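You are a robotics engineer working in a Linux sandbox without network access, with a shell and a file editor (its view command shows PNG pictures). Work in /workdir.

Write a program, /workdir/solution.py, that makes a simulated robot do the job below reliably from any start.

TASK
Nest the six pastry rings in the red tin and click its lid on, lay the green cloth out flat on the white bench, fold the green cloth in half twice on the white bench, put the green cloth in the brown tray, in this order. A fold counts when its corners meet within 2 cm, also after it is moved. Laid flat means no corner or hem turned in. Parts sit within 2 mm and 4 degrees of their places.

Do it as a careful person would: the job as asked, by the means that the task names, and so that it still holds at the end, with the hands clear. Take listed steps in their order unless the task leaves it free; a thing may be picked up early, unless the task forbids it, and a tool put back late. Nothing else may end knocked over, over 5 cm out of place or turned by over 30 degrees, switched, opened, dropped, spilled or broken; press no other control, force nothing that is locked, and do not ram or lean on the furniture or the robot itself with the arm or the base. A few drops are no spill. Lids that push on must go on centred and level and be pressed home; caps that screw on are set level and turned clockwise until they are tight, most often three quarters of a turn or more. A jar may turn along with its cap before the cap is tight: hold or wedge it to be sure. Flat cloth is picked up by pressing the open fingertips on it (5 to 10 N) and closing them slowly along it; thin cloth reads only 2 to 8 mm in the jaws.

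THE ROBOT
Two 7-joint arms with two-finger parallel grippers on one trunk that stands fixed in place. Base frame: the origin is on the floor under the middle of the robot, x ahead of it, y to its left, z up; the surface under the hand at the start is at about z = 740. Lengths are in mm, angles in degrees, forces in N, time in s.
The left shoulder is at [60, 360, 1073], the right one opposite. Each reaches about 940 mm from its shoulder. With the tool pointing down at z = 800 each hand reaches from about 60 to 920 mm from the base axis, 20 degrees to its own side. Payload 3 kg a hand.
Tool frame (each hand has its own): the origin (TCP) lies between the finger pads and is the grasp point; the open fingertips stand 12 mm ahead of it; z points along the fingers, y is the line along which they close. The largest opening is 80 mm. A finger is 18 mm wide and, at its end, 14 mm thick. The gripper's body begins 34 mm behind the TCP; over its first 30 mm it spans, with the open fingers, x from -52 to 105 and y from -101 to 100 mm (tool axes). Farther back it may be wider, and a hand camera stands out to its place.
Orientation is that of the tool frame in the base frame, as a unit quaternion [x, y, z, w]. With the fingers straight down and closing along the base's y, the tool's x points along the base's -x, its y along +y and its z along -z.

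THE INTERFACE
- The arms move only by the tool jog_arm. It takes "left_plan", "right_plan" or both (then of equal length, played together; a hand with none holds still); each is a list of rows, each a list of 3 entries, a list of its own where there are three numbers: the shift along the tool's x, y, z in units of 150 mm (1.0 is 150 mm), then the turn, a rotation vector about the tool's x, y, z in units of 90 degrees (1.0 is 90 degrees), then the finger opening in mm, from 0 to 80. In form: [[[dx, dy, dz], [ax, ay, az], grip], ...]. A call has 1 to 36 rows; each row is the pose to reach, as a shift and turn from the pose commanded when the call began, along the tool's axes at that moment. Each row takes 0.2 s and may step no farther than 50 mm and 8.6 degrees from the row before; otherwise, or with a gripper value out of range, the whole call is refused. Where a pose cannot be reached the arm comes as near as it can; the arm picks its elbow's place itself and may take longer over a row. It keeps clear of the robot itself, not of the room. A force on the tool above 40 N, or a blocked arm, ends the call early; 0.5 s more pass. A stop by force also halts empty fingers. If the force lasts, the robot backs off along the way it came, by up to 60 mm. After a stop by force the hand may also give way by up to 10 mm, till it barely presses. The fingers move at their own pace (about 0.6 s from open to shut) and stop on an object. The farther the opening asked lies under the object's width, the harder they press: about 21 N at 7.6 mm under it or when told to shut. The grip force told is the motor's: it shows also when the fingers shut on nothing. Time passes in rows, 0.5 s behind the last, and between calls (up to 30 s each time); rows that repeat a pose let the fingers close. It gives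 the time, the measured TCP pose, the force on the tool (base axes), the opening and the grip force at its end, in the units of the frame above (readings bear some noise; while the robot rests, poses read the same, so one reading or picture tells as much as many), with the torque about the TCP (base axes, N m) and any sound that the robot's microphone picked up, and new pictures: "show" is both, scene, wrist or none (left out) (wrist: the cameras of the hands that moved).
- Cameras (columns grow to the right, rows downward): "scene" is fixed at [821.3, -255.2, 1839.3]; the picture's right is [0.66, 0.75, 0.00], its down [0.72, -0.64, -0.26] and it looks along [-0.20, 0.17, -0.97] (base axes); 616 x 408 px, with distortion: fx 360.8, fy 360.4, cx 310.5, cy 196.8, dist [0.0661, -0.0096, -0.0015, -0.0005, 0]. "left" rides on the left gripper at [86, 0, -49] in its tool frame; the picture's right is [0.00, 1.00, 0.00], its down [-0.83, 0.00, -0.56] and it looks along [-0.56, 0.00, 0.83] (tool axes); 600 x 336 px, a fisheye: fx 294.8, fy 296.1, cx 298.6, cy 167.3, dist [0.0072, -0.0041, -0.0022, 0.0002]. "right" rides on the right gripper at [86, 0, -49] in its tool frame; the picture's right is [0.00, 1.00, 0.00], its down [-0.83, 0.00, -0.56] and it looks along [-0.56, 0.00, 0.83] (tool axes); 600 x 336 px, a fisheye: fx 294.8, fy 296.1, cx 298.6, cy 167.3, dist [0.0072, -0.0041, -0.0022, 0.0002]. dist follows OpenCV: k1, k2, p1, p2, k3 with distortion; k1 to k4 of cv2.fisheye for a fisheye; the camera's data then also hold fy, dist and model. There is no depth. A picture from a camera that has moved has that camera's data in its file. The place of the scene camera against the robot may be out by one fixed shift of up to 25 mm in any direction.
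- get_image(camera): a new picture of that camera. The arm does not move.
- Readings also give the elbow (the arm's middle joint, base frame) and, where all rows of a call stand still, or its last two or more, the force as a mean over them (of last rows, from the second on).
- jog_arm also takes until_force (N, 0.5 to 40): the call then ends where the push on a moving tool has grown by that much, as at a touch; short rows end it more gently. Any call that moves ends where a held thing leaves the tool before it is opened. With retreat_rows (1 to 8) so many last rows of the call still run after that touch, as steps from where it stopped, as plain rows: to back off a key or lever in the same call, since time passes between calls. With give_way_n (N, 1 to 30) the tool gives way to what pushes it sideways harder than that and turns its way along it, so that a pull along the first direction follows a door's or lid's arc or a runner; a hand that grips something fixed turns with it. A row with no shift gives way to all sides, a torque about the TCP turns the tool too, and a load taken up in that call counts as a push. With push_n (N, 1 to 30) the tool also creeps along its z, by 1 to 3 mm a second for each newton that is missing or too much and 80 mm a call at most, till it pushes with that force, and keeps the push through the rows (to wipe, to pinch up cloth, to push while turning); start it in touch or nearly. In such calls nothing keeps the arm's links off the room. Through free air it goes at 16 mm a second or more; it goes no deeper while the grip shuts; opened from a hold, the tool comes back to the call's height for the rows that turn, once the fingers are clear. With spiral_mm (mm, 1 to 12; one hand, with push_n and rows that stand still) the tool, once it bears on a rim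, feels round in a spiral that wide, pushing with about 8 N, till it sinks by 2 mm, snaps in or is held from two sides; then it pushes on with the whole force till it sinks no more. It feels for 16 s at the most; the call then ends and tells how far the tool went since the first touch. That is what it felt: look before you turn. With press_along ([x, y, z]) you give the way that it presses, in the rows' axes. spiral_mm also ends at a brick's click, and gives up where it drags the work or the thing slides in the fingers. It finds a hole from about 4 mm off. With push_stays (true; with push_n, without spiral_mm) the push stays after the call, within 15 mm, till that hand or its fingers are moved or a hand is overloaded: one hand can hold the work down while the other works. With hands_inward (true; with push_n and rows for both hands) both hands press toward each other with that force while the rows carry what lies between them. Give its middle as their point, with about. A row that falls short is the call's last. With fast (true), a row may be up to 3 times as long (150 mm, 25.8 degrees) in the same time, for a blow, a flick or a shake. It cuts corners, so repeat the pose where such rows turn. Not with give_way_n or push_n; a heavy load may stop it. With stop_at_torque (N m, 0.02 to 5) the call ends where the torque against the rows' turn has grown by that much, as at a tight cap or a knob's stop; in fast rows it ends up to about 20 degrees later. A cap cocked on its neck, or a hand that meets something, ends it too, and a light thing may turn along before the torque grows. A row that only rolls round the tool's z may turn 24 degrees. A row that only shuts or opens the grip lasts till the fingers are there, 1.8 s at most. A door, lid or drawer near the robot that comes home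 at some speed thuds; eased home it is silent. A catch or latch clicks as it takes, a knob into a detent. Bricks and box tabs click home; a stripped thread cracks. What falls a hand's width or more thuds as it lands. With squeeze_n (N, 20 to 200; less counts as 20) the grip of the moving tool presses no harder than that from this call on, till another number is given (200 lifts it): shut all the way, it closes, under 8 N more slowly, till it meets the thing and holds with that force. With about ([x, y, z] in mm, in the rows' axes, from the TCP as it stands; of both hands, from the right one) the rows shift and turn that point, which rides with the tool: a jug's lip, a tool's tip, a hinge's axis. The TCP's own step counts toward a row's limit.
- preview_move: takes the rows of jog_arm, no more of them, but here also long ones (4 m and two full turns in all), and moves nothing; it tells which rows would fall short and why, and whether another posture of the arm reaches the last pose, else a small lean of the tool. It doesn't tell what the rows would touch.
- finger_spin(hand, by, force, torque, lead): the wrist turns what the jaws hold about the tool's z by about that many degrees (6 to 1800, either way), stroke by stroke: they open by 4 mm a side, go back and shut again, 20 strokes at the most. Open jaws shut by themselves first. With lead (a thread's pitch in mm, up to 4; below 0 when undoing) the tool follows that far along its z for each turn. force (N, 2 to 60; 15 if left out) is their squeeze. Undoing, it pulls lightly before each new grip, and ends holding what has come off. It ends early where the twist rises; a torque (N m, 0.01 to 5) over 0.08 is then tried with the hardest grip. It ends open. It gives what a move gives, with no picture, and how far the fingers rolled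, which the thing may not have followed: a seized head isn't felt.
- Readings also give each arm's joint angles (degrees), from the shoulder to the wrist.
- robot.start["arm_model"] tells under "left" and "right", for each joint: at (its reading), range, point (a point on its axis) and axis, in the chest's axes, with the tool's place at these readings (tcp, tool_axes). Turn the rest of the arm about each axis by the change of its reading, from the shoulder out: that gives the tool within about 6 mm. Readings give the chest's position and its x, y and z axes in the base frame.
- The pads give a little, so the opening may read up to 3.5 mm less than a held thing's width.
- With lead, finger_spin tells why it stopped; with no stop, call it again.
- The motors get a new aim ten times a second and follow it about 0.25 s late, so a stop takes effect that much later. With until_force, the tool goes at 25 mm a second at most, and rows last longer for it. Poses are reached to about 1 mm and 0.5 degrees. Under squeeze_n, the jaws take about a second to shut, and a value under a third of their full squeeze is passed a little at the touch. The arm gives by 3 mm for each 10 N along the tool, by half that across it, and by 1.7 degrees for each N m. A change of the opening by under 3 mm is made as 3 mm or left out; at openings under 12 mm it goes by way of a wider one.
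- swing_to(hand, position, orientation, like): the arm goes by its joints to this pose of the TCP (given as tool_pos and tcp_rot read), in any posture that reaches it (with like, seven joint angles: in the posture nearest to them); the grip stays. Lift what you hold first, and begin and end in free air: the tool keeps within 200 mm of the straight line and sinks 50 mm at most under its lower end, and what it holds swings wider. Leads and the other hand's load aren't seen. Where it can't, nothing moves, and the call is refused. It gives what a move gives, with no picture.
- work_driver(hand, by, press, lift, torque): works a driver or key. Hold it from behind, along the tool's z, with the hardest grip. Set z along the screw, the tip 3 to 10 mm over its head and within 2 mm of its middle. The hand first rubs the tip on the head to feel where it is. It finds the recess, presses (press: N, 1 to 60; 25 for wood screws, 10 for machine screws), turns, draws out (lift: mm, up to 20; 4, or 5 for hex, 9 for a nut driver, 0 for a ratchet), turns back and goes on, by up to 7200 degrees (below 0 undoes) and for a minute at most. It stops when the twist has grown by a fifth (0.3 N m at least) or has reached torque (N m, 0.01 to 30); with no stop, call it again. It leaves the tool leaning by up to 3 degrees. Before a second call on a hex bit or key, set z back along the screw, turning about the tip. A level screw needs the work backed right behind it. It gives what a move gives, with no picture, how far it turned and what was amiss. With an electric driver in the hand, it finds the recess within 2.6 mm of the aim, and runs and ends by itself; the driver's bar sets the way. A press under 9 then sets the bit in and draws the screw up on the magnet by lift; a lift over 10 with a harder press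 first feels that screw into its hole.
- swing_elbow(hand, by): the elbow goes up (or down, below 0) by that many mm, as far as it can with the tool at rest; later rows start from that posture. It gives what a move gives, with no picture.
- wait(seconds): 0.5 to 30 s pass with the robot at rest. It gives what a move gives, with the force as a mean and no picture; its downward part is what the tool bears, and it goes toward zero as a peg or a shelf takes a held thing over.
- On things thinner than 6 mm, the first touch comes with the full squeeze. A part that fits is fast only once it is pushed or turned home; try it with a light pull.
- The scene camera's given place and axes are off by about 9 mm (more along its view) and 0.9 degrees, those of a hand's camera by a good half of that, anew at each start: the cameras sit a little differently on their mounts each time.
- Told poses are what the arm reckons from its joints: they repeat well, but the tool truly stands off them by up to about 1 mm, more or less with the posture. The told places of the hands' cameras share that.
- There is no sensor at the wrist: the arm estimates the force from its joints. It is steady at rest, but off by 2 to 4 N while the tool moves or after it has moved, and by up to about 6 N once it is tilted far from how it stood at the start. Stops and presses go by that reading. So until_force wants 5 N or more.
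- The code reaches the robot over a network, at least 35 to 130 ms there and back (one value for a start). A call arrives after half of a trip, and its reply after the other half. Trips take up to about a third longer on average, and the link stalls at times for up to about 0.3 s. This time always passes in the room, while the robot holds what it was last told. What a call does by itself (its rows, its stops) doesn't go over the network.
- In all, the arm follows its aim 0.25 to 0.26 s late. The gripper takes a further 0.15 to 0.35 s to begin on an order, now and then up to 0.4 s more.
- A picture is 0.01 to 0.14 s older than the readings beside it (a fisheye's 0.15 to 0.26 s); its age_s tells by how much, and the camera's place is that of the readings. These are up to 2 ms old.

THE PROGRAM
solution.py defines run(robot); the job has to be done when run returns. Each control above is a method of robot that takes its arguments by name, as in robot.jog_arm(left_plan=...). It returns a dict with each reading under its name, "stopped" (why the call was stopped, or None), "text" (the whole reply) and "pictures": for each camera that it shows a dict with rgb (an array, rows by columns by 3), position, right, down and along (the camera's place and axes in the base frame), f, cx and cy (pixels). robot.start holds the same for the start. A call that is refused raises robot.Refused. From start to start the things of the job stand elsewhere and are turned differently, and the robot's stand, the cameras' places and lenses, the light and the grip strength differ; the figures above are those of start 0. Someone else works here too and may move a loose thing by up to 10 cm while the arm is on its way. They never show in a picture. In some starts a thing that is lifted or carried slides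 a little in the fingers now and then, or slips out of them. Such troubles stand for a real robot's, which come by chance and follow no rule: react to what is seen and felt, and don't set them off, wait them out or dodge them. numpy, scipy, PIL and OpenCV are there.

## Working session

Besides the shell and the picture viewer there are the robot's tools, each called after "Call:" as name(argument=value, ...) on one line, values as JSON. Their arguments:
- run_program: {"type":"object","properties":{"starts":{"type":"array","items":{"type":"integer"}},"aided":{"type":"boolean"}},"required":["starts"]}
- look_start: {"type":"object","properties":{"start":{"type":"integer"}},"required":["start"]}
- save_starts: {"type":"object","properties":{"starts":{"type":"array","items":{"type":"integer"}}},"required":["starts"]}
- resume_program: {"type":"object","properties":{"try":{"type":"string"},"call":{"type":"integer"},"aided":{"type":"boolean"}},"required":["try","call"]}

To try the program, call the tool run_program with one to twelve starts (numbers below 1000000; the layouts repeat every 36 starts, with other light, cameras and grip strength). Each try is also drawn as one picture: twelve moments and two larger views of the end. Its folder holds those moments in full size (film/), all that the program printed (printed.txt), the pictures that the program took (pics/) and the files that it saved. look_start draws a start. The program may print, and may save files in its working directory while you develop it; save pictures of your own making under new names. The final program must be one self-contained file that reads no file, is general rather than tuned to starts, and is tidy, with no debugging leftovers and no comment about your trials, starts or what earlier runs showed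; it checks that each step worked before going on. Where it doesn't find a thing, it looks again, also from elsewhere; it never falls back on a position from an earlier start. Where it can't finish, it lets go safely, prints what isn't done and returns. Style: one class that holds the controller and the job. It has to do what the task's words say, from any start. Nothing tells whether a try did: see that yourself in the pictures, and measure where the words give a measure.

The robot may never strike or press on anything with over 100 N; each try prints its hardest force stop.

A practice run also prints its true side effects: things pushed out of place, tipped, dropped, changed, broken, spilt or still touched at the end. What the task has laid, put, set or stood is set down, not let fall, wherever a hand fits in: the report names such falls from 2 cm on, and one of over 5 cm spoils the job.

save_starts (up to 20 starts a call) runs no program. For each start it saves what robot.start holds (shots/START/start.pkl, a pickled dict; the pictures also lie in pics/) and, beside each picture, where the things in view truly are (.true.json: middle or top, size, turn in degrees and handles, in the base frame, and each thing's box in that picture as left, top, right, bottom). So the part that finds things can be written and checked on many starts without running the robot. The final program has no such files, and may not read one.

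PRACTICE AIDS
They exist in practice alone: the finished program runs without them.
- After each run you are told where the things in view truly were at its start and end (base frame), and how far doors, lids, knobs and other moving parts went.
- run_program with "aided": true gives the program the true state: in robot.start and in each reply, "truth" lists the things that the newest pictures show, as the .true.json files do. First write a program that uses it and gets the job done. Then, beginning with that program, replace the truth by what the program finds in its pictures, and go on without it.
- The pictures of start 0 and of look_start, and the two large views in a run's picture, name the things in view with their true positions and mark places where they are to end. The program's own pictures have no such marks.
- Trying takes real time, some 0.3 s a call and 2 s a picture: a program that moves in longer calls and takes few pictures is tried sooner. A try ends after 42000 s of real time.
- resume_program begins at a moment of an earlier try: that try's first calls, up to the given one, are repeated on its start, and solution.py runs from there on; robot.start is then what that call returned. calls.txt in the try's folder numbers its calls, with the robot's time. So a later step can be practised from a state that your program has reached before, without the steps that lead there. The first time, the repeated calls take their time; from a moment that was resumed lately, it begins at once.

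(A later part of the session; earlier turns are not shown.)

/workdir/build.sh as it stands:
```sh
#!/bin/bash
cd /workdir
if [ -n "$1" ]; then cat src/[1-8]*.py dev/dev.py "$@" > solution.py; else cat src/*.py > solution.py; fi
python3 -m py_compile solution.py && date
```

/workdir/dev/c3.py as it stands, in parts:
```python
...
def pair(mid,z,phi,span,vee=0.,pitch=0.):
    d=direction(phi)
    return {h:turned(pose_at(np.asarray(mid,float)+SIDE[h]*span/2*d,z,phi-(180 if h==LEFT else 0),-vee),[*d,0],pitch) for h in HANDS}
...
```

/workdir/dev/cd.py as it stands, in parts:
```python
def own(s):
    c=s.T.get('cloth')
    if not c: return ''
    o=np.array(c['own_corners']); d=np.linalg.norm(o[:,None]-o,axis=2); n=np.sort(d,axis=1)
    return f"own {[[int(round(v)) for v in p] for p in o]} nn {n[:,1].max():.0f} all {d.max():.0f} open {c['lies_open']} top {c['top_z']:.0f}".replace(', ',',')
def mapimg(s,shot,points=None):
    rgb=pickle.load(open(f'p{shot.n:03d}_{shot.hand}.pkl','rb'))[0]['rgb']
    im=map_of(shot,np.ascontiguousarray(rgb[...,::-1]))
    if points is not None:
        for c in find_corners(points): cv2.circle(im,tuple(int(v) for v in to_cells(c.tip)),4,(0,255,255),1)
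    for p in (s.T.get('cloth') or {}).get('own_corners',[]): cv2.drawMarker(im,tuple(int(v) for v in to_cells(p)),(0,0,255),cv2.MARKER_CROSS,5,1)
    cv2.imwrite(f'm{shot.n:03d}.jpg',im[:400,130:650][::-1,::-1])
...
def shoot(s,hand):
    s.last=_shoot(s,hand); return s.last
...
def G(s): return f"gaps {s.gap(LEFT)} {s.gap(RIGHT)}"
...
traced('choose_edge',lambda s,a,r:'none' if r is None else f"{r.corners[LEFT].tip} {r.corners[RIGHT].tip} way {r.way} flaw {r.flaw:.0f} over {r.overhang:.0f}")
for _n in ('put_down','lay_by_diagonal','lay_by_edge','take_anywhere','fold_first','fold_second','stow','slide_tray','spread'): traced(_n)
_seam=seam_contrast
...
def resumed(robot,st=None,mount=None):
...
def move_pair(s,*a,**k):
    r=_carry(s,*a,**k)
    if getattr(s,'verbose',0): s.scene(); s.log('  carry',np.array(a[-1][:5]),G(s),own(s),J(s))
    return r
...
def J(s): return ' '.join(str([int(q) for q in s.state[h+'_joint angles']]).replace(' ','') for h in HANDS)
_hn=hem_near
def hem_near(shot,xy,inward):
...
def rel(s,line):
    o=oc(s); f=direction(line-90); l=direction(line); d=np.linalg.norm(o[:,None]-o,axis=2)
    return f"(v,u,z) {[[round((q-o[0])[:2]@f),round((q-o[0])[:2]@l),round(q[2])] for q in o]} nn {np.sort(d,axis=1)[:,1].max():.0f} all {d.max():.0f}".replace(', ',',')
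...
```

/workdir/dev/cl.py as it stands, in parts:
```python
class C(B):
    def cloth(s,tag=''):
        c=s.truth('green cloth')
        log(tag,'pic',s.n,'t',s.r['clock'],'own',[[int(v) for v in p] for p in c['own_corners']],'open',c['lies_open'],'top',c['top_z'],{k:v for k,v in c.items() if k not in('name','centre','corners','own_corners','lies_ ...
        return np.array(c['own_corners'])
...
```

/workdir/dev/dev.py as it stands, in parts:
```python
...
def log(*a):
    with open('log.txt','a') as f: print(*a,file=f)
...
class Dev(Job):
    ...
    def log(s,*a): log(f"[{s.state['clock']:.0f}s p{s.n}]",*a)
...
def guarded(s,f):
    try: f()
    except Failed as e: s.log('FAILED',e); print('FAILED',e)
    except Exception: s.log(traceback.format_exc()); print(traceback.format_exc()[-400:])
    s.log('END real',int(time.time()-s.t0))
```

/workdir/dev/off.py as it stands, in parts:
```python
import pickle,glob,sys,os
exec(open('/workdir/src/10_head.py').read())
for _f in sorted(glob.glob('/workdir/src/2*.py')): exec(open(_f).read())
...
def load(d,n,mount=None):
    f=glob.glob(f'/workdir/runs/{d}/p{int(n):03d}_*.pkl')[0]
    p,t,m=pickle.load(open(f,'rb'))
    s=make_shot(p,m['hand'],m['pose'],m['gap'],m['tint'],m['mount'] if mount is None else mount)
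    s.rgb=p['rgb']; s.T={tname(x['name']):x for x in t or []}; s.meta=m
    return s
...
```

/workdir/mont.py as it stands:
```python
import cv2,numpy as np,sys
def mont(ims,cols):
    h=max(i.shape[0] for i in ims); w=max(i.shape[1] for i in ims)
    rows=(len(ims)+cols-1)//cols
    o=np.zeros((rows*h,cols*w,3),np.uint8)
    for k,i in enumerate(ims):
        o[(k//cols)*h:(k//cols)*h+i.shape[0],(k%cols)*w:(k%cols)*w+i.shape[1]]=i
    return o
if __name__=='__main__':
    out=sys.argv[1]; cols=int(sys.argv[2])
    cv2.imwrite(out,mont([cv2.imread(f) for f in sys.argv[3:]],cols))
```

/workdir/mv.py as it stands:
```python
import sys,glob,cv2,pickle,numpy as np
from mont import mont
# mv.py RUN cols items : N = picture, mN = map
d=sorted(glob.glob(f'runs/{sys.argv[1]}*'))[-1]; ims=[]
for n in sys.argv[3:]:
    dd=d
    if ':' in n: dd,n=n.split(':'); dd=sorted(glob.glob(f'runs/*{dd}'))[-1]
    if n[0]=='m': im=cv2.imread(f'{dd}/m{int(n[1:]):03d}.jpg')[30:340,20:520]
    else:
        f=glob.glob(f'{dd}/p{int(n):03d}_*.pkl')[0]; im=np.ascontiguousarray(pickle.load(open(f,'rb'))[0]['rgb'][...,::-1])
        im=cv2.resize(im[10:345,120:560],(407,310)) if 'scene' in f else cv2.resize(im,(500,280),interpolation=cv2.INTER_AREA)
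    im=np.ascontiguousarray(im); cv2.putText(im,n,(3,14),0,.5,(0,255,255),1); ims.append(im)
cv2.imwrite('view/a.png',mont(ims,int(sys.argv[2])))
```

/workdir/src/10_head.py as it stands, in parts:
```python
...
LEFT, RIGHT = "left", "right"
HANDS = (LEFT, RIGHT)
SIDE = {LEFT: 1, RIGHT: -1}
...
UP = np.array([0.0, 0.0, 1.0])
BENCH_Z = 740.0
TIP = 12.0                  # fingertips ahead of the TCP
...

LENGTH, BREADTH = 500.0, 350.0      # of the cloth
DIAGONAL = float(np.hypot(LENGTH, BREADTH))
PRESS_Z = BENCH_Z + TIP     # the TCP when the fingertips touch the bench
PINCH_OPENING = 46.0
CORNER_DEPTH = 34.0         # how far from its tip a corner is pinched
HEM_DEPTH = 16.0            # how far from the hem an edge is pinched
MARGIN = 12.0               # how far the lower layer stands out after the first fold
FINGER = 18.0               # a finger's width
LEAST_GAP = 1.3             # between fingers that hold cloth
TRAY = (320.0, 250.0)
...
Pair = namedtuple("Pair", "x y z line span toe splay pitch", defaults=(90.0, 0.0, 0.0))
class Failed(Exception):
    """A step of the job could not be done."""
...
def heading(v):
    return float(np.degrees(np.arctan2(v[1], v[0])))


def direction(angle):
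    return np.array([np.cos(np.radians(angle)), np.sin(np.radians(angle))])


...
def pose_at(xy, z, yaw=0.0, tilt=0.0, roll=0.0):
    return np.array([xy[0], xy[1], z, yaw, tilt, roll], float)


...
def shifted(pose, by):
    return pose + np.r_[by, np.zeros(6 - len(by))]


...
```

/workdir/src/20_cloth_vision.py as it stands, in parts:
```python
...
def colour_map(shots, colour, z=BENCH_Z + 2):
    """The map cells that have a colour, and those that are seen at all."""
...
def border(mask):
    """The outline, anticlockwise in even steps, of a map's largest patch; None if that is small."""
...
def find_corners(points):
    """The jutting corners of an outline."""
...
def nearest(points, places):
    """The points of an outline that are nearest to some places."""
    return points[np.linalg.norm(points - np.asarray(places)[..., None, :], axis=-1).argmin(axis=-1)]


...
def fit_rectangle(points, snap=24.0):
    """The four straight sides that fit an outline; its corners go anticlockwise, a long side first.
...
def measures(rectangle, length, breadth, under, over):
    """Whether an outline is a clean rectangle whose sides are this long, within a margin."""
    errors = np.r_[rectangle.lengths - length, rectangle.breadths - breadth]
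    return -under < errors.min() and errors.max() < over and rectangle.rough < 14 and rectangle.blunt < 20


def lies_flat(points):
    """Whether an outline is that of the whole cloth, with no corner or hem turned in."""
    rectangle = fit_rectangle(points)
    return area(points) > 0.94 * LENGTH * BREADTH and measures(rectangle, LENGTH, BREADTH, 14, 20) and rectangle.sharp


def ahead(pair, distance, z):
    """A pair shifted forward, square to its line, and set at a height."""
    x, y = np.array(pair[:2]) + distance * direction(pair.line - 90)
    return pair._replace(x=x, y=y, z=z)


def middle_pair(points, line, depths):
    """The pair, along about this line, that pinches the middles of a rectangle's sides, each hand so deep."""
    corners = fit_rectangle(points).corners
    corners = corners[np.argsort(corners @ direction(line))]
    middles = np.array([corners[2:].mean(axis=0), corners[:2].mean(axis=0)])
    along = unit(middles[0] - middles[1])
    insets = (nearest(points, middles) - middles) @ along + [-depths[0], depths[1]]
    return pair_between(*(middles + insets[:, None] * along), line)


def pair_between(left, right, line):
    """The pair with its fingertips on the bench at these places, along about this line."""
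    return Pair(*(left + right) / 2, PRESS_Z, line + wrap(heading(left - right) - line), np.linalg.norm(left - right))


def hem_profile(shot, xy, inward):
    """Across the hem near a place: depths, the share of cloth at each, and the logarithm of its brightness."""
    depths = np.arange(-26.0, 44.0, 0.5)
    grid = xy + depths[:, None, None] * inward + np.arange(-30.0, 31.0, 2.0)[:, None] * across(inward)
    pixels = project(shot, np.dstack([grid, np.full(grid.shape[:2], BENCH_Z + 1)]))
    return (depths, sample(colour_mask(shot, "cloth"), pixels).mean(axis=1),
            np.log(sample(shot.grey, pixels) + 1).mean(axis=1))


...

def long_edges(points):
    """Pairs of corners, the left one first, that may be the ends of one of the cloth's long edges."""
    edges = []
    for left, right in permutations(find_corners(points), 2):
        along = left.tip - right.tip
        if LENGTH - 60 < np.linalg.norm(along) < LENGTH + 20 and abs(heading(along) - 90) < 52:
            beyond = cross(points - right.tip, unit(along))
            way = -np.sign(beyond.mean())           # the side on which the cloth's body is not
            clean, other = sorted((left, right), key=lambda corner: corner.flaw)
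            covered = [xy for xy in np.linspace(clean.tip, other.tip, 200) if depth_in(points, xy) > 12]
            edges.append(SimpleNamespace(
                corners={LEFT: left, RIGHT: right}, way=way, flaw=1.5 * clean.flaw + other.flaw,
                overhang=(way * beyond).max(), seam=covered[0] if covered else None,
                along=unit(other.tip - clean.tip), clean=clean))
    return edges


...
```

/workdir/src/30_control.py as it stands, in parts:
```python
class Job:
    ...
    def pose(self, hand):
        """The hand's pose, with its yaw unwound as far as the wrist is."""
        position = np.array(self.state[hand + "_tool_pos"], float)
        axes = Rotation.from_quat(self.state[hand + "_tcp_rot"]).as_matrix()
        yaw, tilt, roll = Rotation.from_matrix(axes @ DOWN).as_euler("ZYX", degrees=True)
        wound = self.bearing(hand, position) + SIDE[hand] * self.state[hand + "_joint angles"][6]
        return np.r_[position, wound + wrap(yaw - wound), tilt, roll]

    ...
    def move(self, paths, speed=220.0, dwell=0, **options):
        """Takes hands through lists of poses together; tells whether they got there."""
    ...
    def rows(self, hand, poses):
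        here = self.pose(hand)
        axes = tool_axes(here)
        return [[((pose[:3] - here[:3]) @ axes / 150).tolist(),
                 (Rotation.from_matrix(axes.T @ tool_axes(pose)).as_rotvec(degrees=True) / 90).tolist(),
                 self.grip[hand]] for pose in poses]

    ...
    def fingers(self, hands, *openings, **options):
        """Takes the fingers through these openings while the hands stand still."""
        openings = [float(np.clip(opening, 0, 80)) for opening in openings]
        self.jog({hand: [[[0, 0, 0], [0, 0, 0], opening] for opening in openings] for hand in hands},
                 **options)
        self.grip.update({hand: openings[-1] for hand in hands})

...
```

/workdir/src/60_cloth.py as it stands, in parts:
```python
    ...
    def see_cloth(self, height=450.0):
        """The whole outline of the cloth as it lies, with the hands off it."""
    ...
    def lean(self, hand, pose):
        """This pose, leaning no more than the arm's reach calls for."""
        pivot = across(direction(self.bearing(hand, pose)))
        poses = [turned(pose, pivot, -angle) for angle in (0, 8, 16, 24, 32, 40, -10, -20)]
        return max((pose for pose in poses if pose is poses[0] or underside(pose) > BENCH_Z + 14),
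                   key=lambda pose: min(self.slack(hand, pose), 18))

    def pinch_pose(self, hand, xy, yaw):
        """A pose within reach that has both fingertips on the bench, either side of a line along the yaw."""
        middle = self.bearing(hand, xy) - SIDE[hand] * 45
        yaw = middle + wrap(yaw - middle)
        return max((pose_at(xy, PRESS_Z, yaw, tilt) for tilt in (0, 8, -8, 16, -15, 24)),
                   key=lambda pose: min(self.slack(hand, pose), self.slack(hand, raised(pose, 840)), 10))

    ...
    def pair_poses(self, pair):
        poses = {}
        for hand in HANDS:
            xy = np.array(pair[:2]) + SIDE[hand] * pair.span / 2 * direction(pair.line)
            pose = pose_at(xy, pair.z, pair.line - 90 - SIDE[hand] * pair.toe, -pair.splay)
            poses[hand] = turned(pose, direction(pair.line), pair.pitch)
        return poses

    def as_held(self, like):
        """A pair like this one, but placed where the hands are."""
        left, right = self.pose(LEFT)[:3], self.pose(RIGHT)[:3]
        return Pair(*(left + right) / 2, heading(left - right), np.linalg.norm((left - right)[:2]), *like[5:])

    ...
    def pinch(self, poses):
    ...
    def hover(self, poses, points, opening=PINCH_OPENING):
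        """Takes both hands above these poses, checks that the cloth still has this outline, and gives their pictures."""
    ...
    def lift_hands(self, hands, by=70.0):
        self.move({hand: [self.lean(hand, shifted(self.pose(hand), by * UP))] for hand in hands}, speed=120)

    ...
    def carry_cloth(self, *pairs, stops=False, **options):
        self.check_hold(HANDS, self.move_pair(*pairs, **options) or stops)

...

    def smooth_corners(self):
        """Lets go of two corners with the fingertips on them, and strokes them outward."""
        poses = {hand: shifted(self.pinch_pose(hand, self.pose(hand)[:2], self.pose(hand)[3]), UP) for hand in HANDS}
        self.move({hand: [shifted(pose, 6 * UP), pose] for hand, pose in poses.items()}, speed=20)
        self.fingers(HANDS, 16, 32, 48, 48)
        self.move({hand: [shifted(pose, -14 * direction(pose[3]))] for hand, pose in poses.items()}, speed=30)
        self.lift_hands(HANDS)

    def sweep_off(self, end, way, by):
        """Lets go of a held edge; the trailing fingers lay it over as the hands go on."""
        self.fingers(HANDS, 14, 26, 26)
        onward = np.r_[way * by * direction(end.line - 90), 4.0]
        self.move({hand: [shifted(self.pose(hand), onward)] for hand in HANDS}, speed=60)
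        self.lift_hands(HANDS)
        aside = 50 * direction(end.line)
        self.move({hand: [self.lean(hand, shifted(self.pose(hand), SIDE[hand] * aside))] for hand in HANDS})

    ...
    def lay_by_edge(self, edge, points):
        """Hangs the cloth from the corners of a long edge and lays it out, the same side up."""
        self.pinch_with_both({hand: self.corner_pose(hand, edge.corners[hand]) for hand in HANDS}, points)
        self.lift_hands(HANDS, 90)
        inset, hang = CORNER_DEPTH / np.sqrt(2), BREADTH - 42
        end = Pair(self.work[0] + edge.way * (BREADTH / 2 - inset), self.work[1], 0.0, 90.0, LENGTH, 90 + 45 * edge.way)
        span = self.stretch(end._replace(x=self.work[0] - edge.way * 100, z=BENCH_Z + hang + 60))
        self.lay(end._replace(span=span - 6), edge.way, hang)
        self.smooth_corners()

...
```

```bash
cd /workdir && cat runs/032_start27/log.txt | head -40; python3 -c "
import json,glob
f=glob.glob('shots/27/**/*scene*.true.json',recursive=True)
d=json.load(open(f[0])); print(d.keys())
for k,v in d.items():
    if isinstance(v,list):
        for t in v:
            if 'cloth' in str(t): print(t)
    else: print(k,str(v)[:900])
"
```

```text
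dict_keys(['time_s', 'things'])
time_s 0.0
{'name': 'green cloth', 'centre': [585.0, -75.0, 760.0], 'corners': [[698.0, -140.0, 748.0], [692.0, -30.0, 762.0], [477.0, 2.0, 773.0], [530.0, -203.0, 748.0]], 'top_z': 808.0, 'own_corners': [[497.0, 20.0, 741.0], [618.0, -23.0, 741.0], [642.0, -65.0, 760.0], [501.0, -171.0, 742.0]], 'lies_open': 0.22, 'box': [272, 183, 364, 285]}cat: runs/032_start27/log.txt: No such file or directory
```

```bash
cd /workdir && cat > dev/p2.py <<'E'
def pv(s,P):
    t=s.robot.preview_move(**{h+'_plan':s.rows(h,[p[h] for p in P]) for h in HANDS})['text']
    return '.' if 'short' not in t else ('C' if 'other arm' in t or 'itself' in t else 'S' if 'stretched' in t else '?')
def PP(s,g,lt=0,rt=0,lean=False):
    P=s.pair_poses(g); P[LEFT][4]+=lt; P[RIGHT][4]+=rt
    return {h:s.lean(h,P[h]) for h in HANDS} if lean else P
def exp(s):
    s.move({h:[pose_at([550,SIDE[h]*300],1000,-SIDE[h]*45)] for h in HANDS})
    for line in (0,12):
      for lt,rt in ((0,0),(0,16),(-12,16),(-12,24)):
        o=''
        for x in (600,660):
            for y in (160,200,240,280,320):
                for z in (754,850):
                    g=Pair(x,y,z,line,302,45)
                    o+=pv(s,[PP(s,g._replace(line=90,y=100,z=850)),PP(s,g._replace(line=45,y=150,z=850),lt,rt),PP(s,g._replace(line=20,z=850),lt,rt),PP(s,g,lt,rt)])
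                o+=' '
            o+='| '
        log('pick1',line,lt,rt,o)
    for line,x,y,z in ((150,530,-40,756),(150,605,-40,756),(150,605,40,756),(135,590,50,756),(90,450,0,760),(90,510,0,760),(90,350,0,1100),(90,680,0,900)):
        for toe,splay in ((45,0),(45,12),(60,0),(90,0),(90,12)):
            o=''
            for span in (210,200,190,180,170,160,150):
                g=Pair(x,y,z,line,span,toe,splay)
                o+=pv(s,[PP(s,q) for q in (g._replace(line=90,span=350,z=max(z,850)),g._replace(line=(90+line)/2,span=300,z=max(z,850)),g._replace(span=260),g)])
            log(line,x,y,z,'toe',toe,'splay',splay,o)
def run(robot):
    s=Dev(robot); guarded(s,lambda:exp(s))
E
./build.sh dev/p2.py
```

```text
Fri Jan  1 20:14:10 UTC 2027
```

Call:
run_program(starts=[27], aided=true)

```text
start 27: the program ran to its end; ended at 58 s after 441 calls; force stops 0; side effects: none; picture: runs/058_start27/film.png
truly, at the start (base frame, mm): red tin middle [520.0, 266.0, 750.0], turned -20.0 degrees; purple pastry ring middle [623.0, 287.0, 755.0], turned 5.0 degrees; green pastry ring middle [376.0, 263.0, 755.0], turned -68.0 degrees; yellow pastry ring middle [446.0, 399.0, 755.0], turned -130.0 degrees; orange pastry ring middle [666.0, 416.0, 755.0], turned 42.0 degrees; pink pastry ring middle [537.0, 479.0, 755.0], turned 57.0 degrees; teal pastry ring middle [602.0, 146.0, 755.0], turned 48.0 degrees; red tin lid middle [747.0, 204.0, 764.0], turned -171.0 degrees; green cloth middle [585.0, -75.0, 760.0], its own corners [[497.0, 20.0, 741.0], [618.0, -23.0, 741.0], [642.0, -65.0, 760.0], [501.0, -171.0, 742.0]], 22% lying open; white bench top [660.0, -10.0, 740.0], turned -90.0 degrees; shift tray top [520.0, -410.0, 744.0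], turned -90.0 degrees; brown tray middle [520.0, -410.0, 755.0], turned -90.0 degrees
truly, at the end (base frame, mm): red tin middle [520.0, 266.0, 750.0], turned -20.0 degrees; purple pastry ring middle [623.0, 287.0, 755.0], turned 5.0 degrees; green pastry ring middle [376.0, 263.0, 755.0], turned -68.0 degrees; yellow pastry ring middle [446.0, 399.0, 755.0], turned -130.0 degrees; orange pastry ring middle [666.0, 416.0, 755.0], turned 42.0 degrees; pink pastry ring middle [537.0, 479.0, 755.0], turned 57.0 degrees; teal pastry ring middle [602.0, 146.0, 755.0], turned 48.0 degrees; red tin lid middle [747.0, 204.0, 764.0], turned -171.0 degrees; green cloth middle [585.0, -75.0, 760.0], its own corners [[497.0, 20.0, 741.0], [618.0, -23.0, 741.0], [642.0, -65.0, 760.0], [501.0, -171.0, 742.0]], 22% lying open; white bench top [660.0, -10.0, 740.0], turned -90.0 degrees; shift tray top [520.0, -410.0, 744.0], turned -90.0 degrees; brown tray middle [520.0, -410.0, 755.0], turned -90.0 degrees
```

```bash
cd /workdir && cat runs/058_start27/log.txt
```

```text
pick1 0 0 0 .. .. .. .. .. | .. .. .. .. SS | 
pick1 0 0 16 .. .. .. .. .. | .. .. .. .. S. | 
pick1 0 -12 16 .. .. .. .. .. | .. .. .. .. S. | 
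pick1 0 -12 24 .. .. .. .. .. | .. .. .. .. S. | 
pick1 12 0 0 .. .. .. .. .. | .. .. .. .. .. | 
pick1 12 0 16 .. .. .. .. .. | .. .. .. .. .. | 
pick1 12 -12 16 .. .. .. .. .. | .. .. .. .. .. | 
pick1 12 -12 24 .. .. .. .. .. | .. .. .. .. S. | 
150 530 -40 756 toe 45 splay 0 ..C.CCC
150 530 -40 756 toe 45 splay 12 ......C
150 530 -40 756 toe 60 splay 0 ..C.CCC
150 530 -40 756 toe 90 splay 0 .....CC
150 530 -40 756 toe 90 splay 12 .......
150 605 -40 756 toe 45 splay 0 ..CCCCC
150 605 -40 756 toe 45 splay 12 ......C
150 605 -40 756 toe 60 splay 0 ..CCCCC
150 605 -40 756 toe 90 splay 0 ..C.CCC
150 605 -40 756 toe 90 splay 12 .......
150 605 40 756 toe 45 splay 0 ...C.CC
150 605 40 756 toe 45 splay 12 .......
150 605 40 756 toe 60 splay 0 ...C.CC
150 605 40 756 toe 90 splay 0 ...C.CC
150 605 40 756 toe 90 splay 12 .......
135 590 50 756 toe 45 splay 0 .......
135 590 50 756 toe 45 splay 12 .......
135 590 50 756 toe 60 splay 0 .......
135 590 50 756 toe 90 splay 0 .......
135 590 50 756 toe 90 splay 12 .......
90 450 0 760 toe 45 splay 0 .......
90 450 0 760 toe 45 splay 12 .......
90 450 0 760 toe 60 splay 0 .......
90 450 0 760 toe 90 splay 0 .......
90 450 0 760 toe 90 splay 12 .......
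90 510 0 760 toe 45 splay 0 .......
90 510 0 760 toe 45 splay 12 .......
90 510 0 760 toe 60 splay 0 .......
90 510 0 760 toe 90 splay 0 .......
90 510 0 760 toe 90 splay 12 .......
90 350 0 1100 toe 45 splay 0 .......
90 350 0 1100 toe 45 splay 12 .......
90 350 0 1100 toe 60 splay 0 .......
90 350 0 1100 toe 90 splay 0 .......
90 350 0 1100 toe 90 splay 12 .......
90 680 0 900 toe 45 splay 0 .......
90 680 0 900 toe 45 splay 12 .......
90 680 0 900 toe 60 splay 0 .......
90 680 0 900 toe 90 splay 0 .......
90 680 0 900 toe 90 splay 12 .......
[2s p0] END real 108
```

```bash
cd /workdir && python3 -c "
import json,glob
r={}
for s in range(36):
    f=glob.glob(f'shots/{s}/**/*scene*.true.json',recursive=True)[0]
    T={t['name']:t for t in json.load(open(f))['things']}
    b=T['white bench']['top']; t=T.get('red tin',{}).get('centre',[0,0])
    r.setdefault((b[0]-340,b[1]),[]).append(f'{s}({t[0]:.0f},{t[1]:.0f})')
for k in sorted(r): print(k,*r[k])
"; cat runs/045_start27/solution.py | sed -n '/folding and stowing/,/^import pickle/p' | head -120
```

```text
(220.0, -110.0) 8(446,350)
(270.0, -60.0) 13(552,267) 18(755,152) 23(653,78) 26(620,66)
(270.0, 40.0) 29(688,227)
(320.0, -110.0) 15(717,61) 16(742,151) 20(645,94) 22(503,194)
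(320.0, -60.0) 3(410,461)
(320.0, -10.0) 1(543,410) 4(618,479) 5(686,162) 17(662,167) 25(382,334) 27(520,266) 31(768,213)
(370.0, -110.0) 32(625,221)
(370.0, -60.0) 10(551,470) 19(635,121) 24(705,387) 33(708,102)
(370.0, -10.0) 6(672,134) 11(445,109) 28(381,181)
(420.0, -110.0) 7(467,439) 21(842,90) 30(715,437)
(420.0, -10.0) 9(922,373) 12(760,219) 14(501,84) 35(689,497)
(470.0, -60.0) 2(715,245) 34(855,346)
(470.0, -10.0) 0(758,290)
    # ------------------------------------------------------------ folding and stowing the cloth

    def fold_by_middle(self, points):
        """Lifts the flat cloth by its short middle line, so that it hangs in half, and lays it down so.

        It is laid aslant, for the hands to take its end without meeting each other.
        """
        grasp, hang, line = middle_pair(points), LENGTH / 2 - 5, 60.0
        self.pinch_with_both({hand: self.pinch_pose(hand, pose[:2], pose[3])
                              for hand, pose in self.pair_poses(grasp).items()}, points)
        hanging = grasp._replace(z=BENCH_Z + hang + 40)
        self.carry_cloth(hanging, speed=120)
        span = self.stretch(hanging._replace(span=BREADTH - 20), slack=0)
        crease = [max(self.near_edge + 212, 600), 100] + (LENGTH / 4 - 12) * direction(line - 90)
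        end = Pair(*crease, 0.0, line, span - 2, pitch=20)
        self.lay(end, 1, hang)
        self.sweep_off(end, 1, 35)

    def scoop(self, grasp, points):
        """Takes all layers by a hem: the forward fingers pin them, the others turn the hem up against these."""
        self.pinch_with_both(self.pair_poses(ahead(grasp, 2 - PINCH_OPENING / 2, PRESS_Z)), points,
                             toward=direction(grasp.line - 90))
        self.carry_cloth(ahead(grasp, 10, PRESS_Z + 60), speed=80, dwell=2)

    def lay_flap(self, end, floor):
        """Sets the held hem down on what lies at this height, and strokes its flap flat."""
        self.carry_cloth(ahead(end, 0, floor + TIP + 8.5), speed=40, dwell=1)
        for opening, distance, speed in ((20.0, 8, 15), (24.0, FLAP + 12, 40)):
            self.grip.update({hand: opening for hand in HANDS})
            self.move({hand: [pose] for hand, pose in self.pair_poses(
                ahead(end, -distance, floor + TIP + 8.5)).items()}, speed=speed, dwell=1)
        self.lift_hands(HANDS)
        aside = 50 * direction(end.line)
        self.move({hand: [self.lean(hand, shifted(self.pose(hand), SIDE[hand] * aside))] for hand in HANDS})

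    def free_corners(self, hem):
        """Where the hovering hands see the corners of the hem that lies on the bench about there."""
        tips = {}
        for hand, pose in self.pair_poses(hem._replace(toe=45)).items():
            cells = to_bench(np.argwhere(colour_map([self.shoot(hand)], "cloth", BENCH_Z + 3)[0])[:, ::-1])
            cells = cells[np.linalg.norm(cells - pose[:2], axis=1) < 120]
            if len(cells) < 50:
                raise Failed("the lower corners are not seen")
            depth = cells @ direction(pose[3])
            tips[hand] = cells[depth < depth.min() + 4].mean(axis=0) - 3 * direction(pose[3])
        return tips

    def fold_by_hem(self, points):
        """Hangs the halved cloth from one end, lays the other end down and brings the held one onto it."""
        grasp, hang = end_pair(points, 60.0), BREADTH - FLAP + TIP
        self.scoop(grasp, points)
        self.carry_cloth(ahead(grasp, 160, BENCH_Z + hang + 45), speed=140)
        hem = Pair(max(self.near_edge + 120, 520), 90.0, 0.0, 90.0, grasp.span)
        self.carry_cloth(ahead(hem, -95, BENCH_Z + hang + 45), speed=180, dwell=4)
        self.carry_cloth(ahead(hem, -95, BENCH_Z + hang + 24), ahead(hem, 55, BENCH_Z + hang - 42),
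                         ahead(hem, 150, BENCH_Z + hang - 165), speed=120, dwell=1)
        self.carry_cloth(ahead(hem, 110, BENCH_Z + 150), ahead(hem, 60, BENCH_Z + 105), speed=100, dwell=3)
        tips = self.free_corners(hem)
        end = ahead(hem_pair(tips[LEFT], tips[RIGHT])._replace(span=grasp.span), 5, 0.0)
        self.carry_cloth(ahead(end, 20, BENCH_Z + 75), ahead(end, 4, BENCH_Z + 40), speed=60)
        self.cloth = np.array(ahead(end, BREADTH / 4 - FLAP, 0)[:2])
        self.lay_flap(end, BENCH_Z + 6)

    def stow(self, points):
        """Takes the folded cloth by its open edge and lays it in the tray."""
        grasp, hang = end_pair(points, 0.0)._replace(pitch=self.stow_pitch), BREADTH / 2 - FLAP + TIP
        self.scoop(grasp, points)
        self.carry_cloth(ahead(grasp, 90, TRAY_RIM_Z + hang + 30)._replace(pitch=0), speed=120)
        end = ahead(Pair(*self.tray.middle, 0.0, self.tray.axis + 180, grasp.span), FLAP - BREADTH / 4 + 10, 0.0)
        self.lay(end, -1, hang, run_up=22, floor=TRAY_FLOOR_Z + 6)
        self.lay_flap(end, TRAY_FLOOR_Z + 6)


import pickle, time, traceback
```

```bash
cd /workdir
cp src/70_fold.py dev/src_old/70_fold_margin.py; cp src/20_cloth_vision.py dev/src_old/20_margin.py
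python3 - <<'E'
import re
p='src/10_head.py'; s=open(p).read()
s=s.replace("LENGTH, BREADTH = 500.0, 350.0 ","LENGTH, BREADTH = 490.0, 350.0 ")
s=s.replace('''HEM_DEPTH = 16.0            # how far from the hem an edge is pinched
MARGIN = 12.0               # how far the lower layer stands out after the first fold
FINGER = 18.0               # a finger's width
''','''INSET = CORNER_DEPTH / np.sqrt(2)       # and how far that is from its hems
MARGIN = 9.0                # how far the lower layer stands out at one corner after the first fold
LAYER = 3.0                 # the height that a layer of cloth adds
''')
open(p,'w').write(s)
p='src/20_cloth_vision.py'; s=open(p).read()
a=s.index('def middle_pair'); b=s.index('def pair_between')
s=s[:a]+'''def inward(line, hand):
    """The way into the cloth at the corner that a hand holds, if the cloth lies ahead of this line."""
    return direction(line - 90 - SIDE[hand] * 45)


def rear_corners(points, line):
    """The corners of a rectangle's rear side, which runs along about this line, and that side's heading."""
    corners = fit_rectangle(points).corners
    tips = {hand: corners[np.argmin(corners @ inward(line, hand))] for hand in HANDS}
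    return tips, pair_between(tips[LEFT], tips[RIGHT], line).line


def corner_near(shot, xy, way, reach, z=BENCH_Z + 3):
    """The tip of a corner of the cloth that lies near a place and leads about this way into the cloth."""
    points = border(colour_map([shot], "cloth", z)[0])
    tips = [corner.tip for corner in ([] if points is None else find_corners(points))
            if corner.inward @ way > 0.85 and np.linalg.norm(corner.tip - xy) < reach]
    if not tips:
        raise Failed("a corner of the cloth is not where it should be")
    return nearest(np.array(tips), xy)


'''+s[b:]
a=s.index('def hem_profile'); b=s.index('def long_edges')
s=s[:a]+s[b:]
s=s.replace("measures(rectangle, LENGTH, BREADTH, 14, 20)","measures(rectangle, LENGTH, BREADTH, 12, 20)")
open(p,'w').write(s)
p='src/60_cloth.py'; s=open(p).read()
a=s.index('    def smooth_corners'); b=s.index('    def sweep_off')
s=s[:a]+'''    def smooth_corners(self, under=0, stroke=14.0):
        """Lets go of two corners with the fingertips on them, and strokes them outward.

        So many more layers lie under the fingers.
        """
        poses = {hand: shifted(self.pinch_pose(hand, self.pose(hand)[:2], self.pose(hand)[3]), (1 + under * LAYER) * UP)
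                 for hand in HANDS}
        self.move({hand: [shifted(pose, 6 * UP), pose] for hand, pose in poses.items()}, speed=20)
        self.fingers(HANDS, 16, 32, 48, 48)
        self.move({hand: [shifted(pose, -stroke * direction(pose[3]))] for hand, pose in poses.items()}, speed=30)
        self.lift_hands(HANDS)

'''+s[b:]
s=s.replace("        inset, hang = CORNER_DEPTH / np.sqrt(2), BREADTH - 42\n","        hang = BREADTH - 42\n").replace("(BREADTH / 2 - inset)","(BREADTH / 2 - INSET)")
open(p,'w').write(s)
E
cat > src/70_fold.py <<'E'

    # ------------------------------------------------------------ folding and stowing the cloth

    def take_end(self, points, line, depths, opening):
        """Pinches the corners at the rear end of the cloth, each so far from its tip; gives the pair."""
        tips, line = rear_corners(points, line)

        def poses():
            return {hand: self.pinch_pose(hand, tips[hand] + depths[hand] * inward(line, hand),
                                          heading(inward(line, hand))) for hand in HANDS}

        shots = self.hover(poses(), points, opening)
        tips = {hand: corner_near(shots[hand], tips[hand], inward(line, hand), 20) for hand in HANDS}
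        self.pinch(poses())
        grasp = self.as_held(Pair(0, 0, 0, line, 0, toe=45))
        self.carry_cloth(ahead(grasp, 15, PRESS_Z + 60)._replace(span=grasp.span - 5), speed=100)
        return grasp

    def lower_corners(self, tips, line, reach, z):
        return {hand: corner_near(self.shoot(hand), tips[hand], inward(line, hand), reach, z) for hand in HANDS}

    def drape(self, hem, length, layers, offsets):
        """Hangs the cloth from its held end, lays the other end down at a place and brings the held one onto it.

        The held corners stay the same side up throughout, so that they come to lie flat.  Each hand
        ends at an offset, forward and to the left, from the corner under it.
        """
        hang, half, z = length - 42, length / 2, BENCH_Z + layers * LAYER
        self.carry_cloth(ahead(hem, -90, BENCH_Z + hang + 45), speed=170, dwell=5)
        self.carry_cloth(ahead(hem, -90, BENCH_Z + hang + 24), ahead(hem, 73, BENCH_Z + hang - 42),
                         ahead(hem, half + 10, BENCH_Z + half - 21), speed=120, dwell=3)
        axes = np.array([direction(hem.line - 90), direction(hem.line)])
        tips = {hand: hem[:2] + SIDE[hand] * (hem.span / 2 + INSET) * axes[1] for hand in HANDS}

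        def before_end(distance, height, toe=45):
            end = pair_between(*(tips[hand] + offsets[hand] @ axes for hand in HANDS), hem.line)
            return ahead(end, distance, z + TIP + height)._replace(span=hem.span, toe=toe)

        tips = self.lower_corners(tips, hem.line, 60, z)
        run = half - np.mean([offsets[hand][0] for hand in HANDS]) / 2 - INSET / 2
        self.carry_cloth(before_end(run, run - 6, 90), before_end(run / 2, run / 2 + 6, 70), before_end(25, 33),
                         speed=100, dwell=3)
        tips = self.lower_corners(tips, hem.line, 30, z)
        self.carry_cloth(before_end(0, 10), speed=50, dwell=1)
        self.cloth = np.array(ahead(hem, half / 2, 0)[:2])
        self.smooth_corners(2 * layers - 1, self.stroke)

    def fold_first(self, points):
        """Folds the flat cloth by its left end, and lays it aslant so that both hands can take it again.

        At the corner that is taken next, the lower layer is left a margin to be pinched by.
        """
        grasp = self.take_end(points, 0.0, {LEFT: CORNER_DEPTH, RIGHT: CORNER_DEPTH}, PINCH_OPENING)
        hem = Pair(max(self.near_edge + 142, 560), min(self.left_edge - 330, 230), 0.0, 45.0, grasp.span - 5)
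        self.drape(hem, LENGTH, 1, {LEFT: np.array([INSET, MARGIN - INSET]),
                                    RIGHT: np.array([INSET + MARGIN, MARGIN + INSET])})

    def fold_second(self, points):
        """Folds the halved cloth by its nearer end, and lays it with its crease away from the robot."""
        grasp = self.take_end(points, 135.0, {LEFT: CORNER_DEPTH, RIGHT: 27.0}, 50.0)
        hem = Pair(max(self.near_edge + 18, 400), 0.0, 0.0, 90.0, grasp.span - 5)
        self.drape(hem, BREADTH, 2, {LEFT: np.array([INSET - 4, 4 - INSET]), RIGHT: np.array([INSET - 4, INSET])})
E
python3 - <<'E'
p='/workdir/dev/cd.py'; s=open(p).read()
a=s.index('_hn=hem_near'); b=s.index('def rel')
s=s[:a]+'''_cn=corner_near
def corner_near(shot,xy,way,reach,z=BENCH_Z+3):
    s=Dev.me
    try: r=_cn(shot,xy,way,reach,z)
    except Failed: mapimg(s,shot); log(f'   corner p{shot.n} {shot.hand} NOT FOUND near {xy}'); raise
    o=np.array((s.T.get('cloth') or {}).get('own_corners',[[0,0,0]])); o=o[np.argsort(np.linalg.norm(o[:,:2]-r,axis=1)+(o[:,2]>765)*99)]
    mapimg(s,shot); log(f'   corner p{shot.n} {shot.hand} {r} moved {r-xy} true-seen {o[0,:2]-r} z{o[0,2]:.0f}'); return r
_init=Dev.__init__
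def init(s,robot): _init(s,robot); Dev.me=s; s.stroke=8.
Dev.__init__=init
'''+s[b:]
s=s.replace("'fold_second','stow',","'fold_second',")
s=s.replace("G(s),own(s),J(s))","G(s),own(s))")
open(p,'w').write(s)
E
cat > dev/c4.py <<'E'
def exp(s):
    pts=s.see_cloth(); s.verbose=1
    s.fold_first(pts)
    pts=s.see_cloth(); s.log('MARK fold1',rel(s,45))
    s.fold_second(pts)
    pts=s.see_cloth(); s.log('MARK fold2',rel(s,90))
def run(robot):
    s=resumed(robot,27); guarded(s,lambda:exp(s))
E
./build.sh dev/cd.py dev/c4.py
```

```text
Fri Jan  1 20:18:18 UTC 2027
```

Call:
resume_program(try="056_start27", call=385, aided=true)

```text
start 27: the program ran to its end; ended at 808 s after 53 calls; force stops 1, the hardest at 48 N; side effects: dough cloth is still touched; picture: runs/059_start27/film.png
truly, at the start (base frame, mm): red tin middle [520.0, 266.0, 750.0], turned -20.0 degrees; purple pastry ring middle [623.0, 287.0, 755.0], turned 5.0 degrees; green pastry ring middle [376.0, 263.0, 755.0], turned -68.0 degrees; yellow pastry ring middle [446.0, 399.0, 755.0], turned -130.0 degrees; orange pastry ring middle [666.0, 416.0, 755.0], turned 42.0 degrees; pink pastry ring middle [537.0, 479.0, 755.0], turned 57.0 degrees; teal pastry ring middle [602.0, 146.0, 755.0], turned 48.0 degrees; red tin lid middle [747.0, 204.0, 764.0], turned -171.0 degrees; green cloth middle [585.0, -75.0, 760.0], its own corners [[497.0, 20.0, 741.0], [618.0, -23.0, 741.0], [642.0, -65.0, 760.0], [501.0, -171.0, 742.0]], 22% lying open; white bench top [660.0, -10.0, 740.0], turned -90.0 degrees; shift tray top [520.0, -410.0, 744.0], turned -90.0 degrees; brown tray middle [520.0, -410.0, 755.0], turned -90.0 degrees
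truly, at the end (base frame, mm): red tin middle [523.0, 465.0, 750.0], turned -26.0 degrees; red tin lid middle [523.0, 465.0, 774.0], turned -176.0 degrees; green cloth middle [466.0, -39.0, 778.0], its own corners [[277.0, -55.0, 668.0], [458.0, -193.0, 741.0], [586.0, 116.0, 894.0], [389.0, 123.0, 741.0]], 42% lying open; white bench top [660.0, -10.0, 740.0], turned -90.0 degrees; shift tray top [520.0, -410.0, 744.0], turned -90.0 degrees; brown tray middle [520.0, -410.0, 755.0], turned -90.0 degrees
FAILED a corner of the cloth is not where it should be
```

```bash
cd /workdir && cat runs/059_start27/log.txt | cut -c1-220
```

```text
[705s p2] cloth_outline area 172 (409,-182 a94 b1) (759,-191 a95 b4) (769,301 a86 b4) (417,304 a95 b2)
      mid [588.4  58. ] ax 89 L [491.6 486.1] B [351.9 349.7] rough 7 blunt 4
      own [[762,-187,743],[411,-181,750],[416,306,746],[769,301,744]] nn 353 all 602 open 0.98 top 750
   corner p3 left [770.7 299.8] moved [ 1.9 -0.8] true-seen [-1.7  1.2] z744
   corner p4 right [417.1 303.8] moved [ 0.2 -0.4] true-seen [-1.1  2.2] z746
[729s p4] pinch left [ 745.7  276.2  755.  -135.6    0.    -0.1] Fz 8 gap 2.4 right [445.  279.6 754.5 -45.7  -0.    0.8] Fz 7 gap 2.2
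[732s p5]   carry [595.2 262.9 812.   -0.6 295.7] gaps 2.4 2.0 own [[763,-177,743],[410,-171,747],[426,299,802],[755,282,811]] nn 353 all 586 open 0.9 top 811
[738s p6]   carry [ 496.4  293.6 1233.    45.   295.7] gaps 2.4 2.0 own [[610,442,788],[391,170,778],[376,173,1201],[615,418,1236]] nn 349 all 567 open 0.08 top 1236
[744s p7]   carry [740.3  49.7 964.   45.  295.7] gaps 2.4 2.0 own [[669,389,743],[420,141,741],[619,-65,932],[858,177,967]] nn 351 all 494 open 0.61 top 967
   corner p8 left [685.5 376.1] moved [ 3.9 24.5] true-seen [-16.5  12.9] z743
   corner p9 right [423.7 141.3] moved [-14.7  32.8] true-seen [-3.7 -0.3] z741
[749s p10]   carry [598.2 226.6 788.   43.1 295.7] gaps 2.4 2.0 own [[667,390,743],[421,139,741],[458,130,762],[702,354,791]] nn 69 all 357 open 0.52 top 791
   corner p11 left [668.2 390.8] moved [-17.2  14.7] true-seen [-1.2 -0.8] z743
   corner p12 right [422.7 138.9] moved [-1.  -2.3] true-seen [-1.7  0.1] z741
[751s p13]   carry [572.  251.  765.   47.5 295.7] gaps 2.4 2.0 own [[660,396,743],[421,139,741],[443,140,743],[665,384,768]] nn 28 all 351 open 0.5 top 768
[767s p13] fold_first 
[775s p14] cloth_outline area 89 (429,138 a96 b2) (608,-26 a89 b4) (845,246 a84 b5) (673,401 a100 b6)
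      mid [638.6 189.7] ax 48 L [360.3 358.5] B [231.4 243.1] rough 11 blunt 4
      own [[660,401,742],[424,137,741],[440,137,747],[668,397,752]] nn 17 all 357 open 0.51 top 756
[777s p15] cloth_outline area 89 (608,-26 a88 b4) (850,246 a83 b4) (672,401 a100 b5) (428,137 a93 b3)
      mid [639.6 189.3] ax 48 L [364.3 359.8] B [235.4 243. ] rough 11 blunt 4
      own [[660,401,742],[424,137,741],[440,137,747],[668,397,752]] nn 17 all 357 open 0.51 top 756
[777s p16] MARK fold1 (v,u,z) [[0,0,742],[20,-354,741],[31,-342,747],[8,3,752]] nn 17 all 357
   corner p17 left [426.  137.4] moved [-1.8  0.7] true-seen [-2.  -0.4] z741
   corner p18 right [605.7 -25.3] moved [-2.3  1.1] true-seen [-165.7  162.3] z747
[796s p18] pinch left [461.3 136.6 755.5   2.6  -0.7  -0.4] Fz 9 gap 2.6 right [603.1   4.9 754.6  93.   -0.3   0.3] Fz 8 gap 7.9
[797s p19]   carry [542.4  81.7 812.  137.1 188.5] gaps 2.6 7.5 own [[649,391,742],[421,123,741],[451,147,809],[659,388,749]] nn 78 all 356 open 0.48 top 810
[803s p20]   carry [ 310.     0.  1093.    90.   188.5] gaps 2.4 2.6 own [[274,-5,682],[312,-180,865],[311,117,1095],[306,124,784]] nn 311 all 432 open 0.12 top 1095
[808s p21]   carry [585.    0.  894.   90.  188.5] gaps 2.4 2.6 own [[277,-55,668],[458,-193,741],[586,116,894],[389,123,741]] nn 250 all 419 open 0.42 top 897
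   corner p22 left [378.4 125.4] moved [-21.6   7.1] true-seen [10.6 -2.4] z741
   corner p23 right NOT FOUND near [ 400.  -118.3]
[808s p23] fold_second FAILED a corner of the cloth is not where it should be
[808s p23] FAILED a corner of the cloth is not where it should be
[808s p23] END real 551
```

```bash
cd /workdir && python3 mv.py 059 3 8 9 11 12 17 18 m15 19 21 && grep -n -i -E "stop|force" runs/059_start27/calls.txt | head; tail -62 runs/059_start27/calls.txt | cut -c1-150 | sed -n 28,45p
```

```text
404 744.0 s get_image
405 744.2 s get_image
406 748.8 s jog_arm
407 748.9 s get_image
408 749.0 s get_image
409 749.3 s get_image
410 751.4 s jog_arm
411 751.5 s get_image
412 752.8 s jog_arm
413 764.2 s jog_arm
414 765.2 s jog_arm
415 766.6 s jog_arm
416 770.8 s jog_arm
417 774.8 s jog_arm
418 775.0 s get_image
419 776.7 s jog_arm
420 776.8 s get_image
421 777.0 s get_image
```

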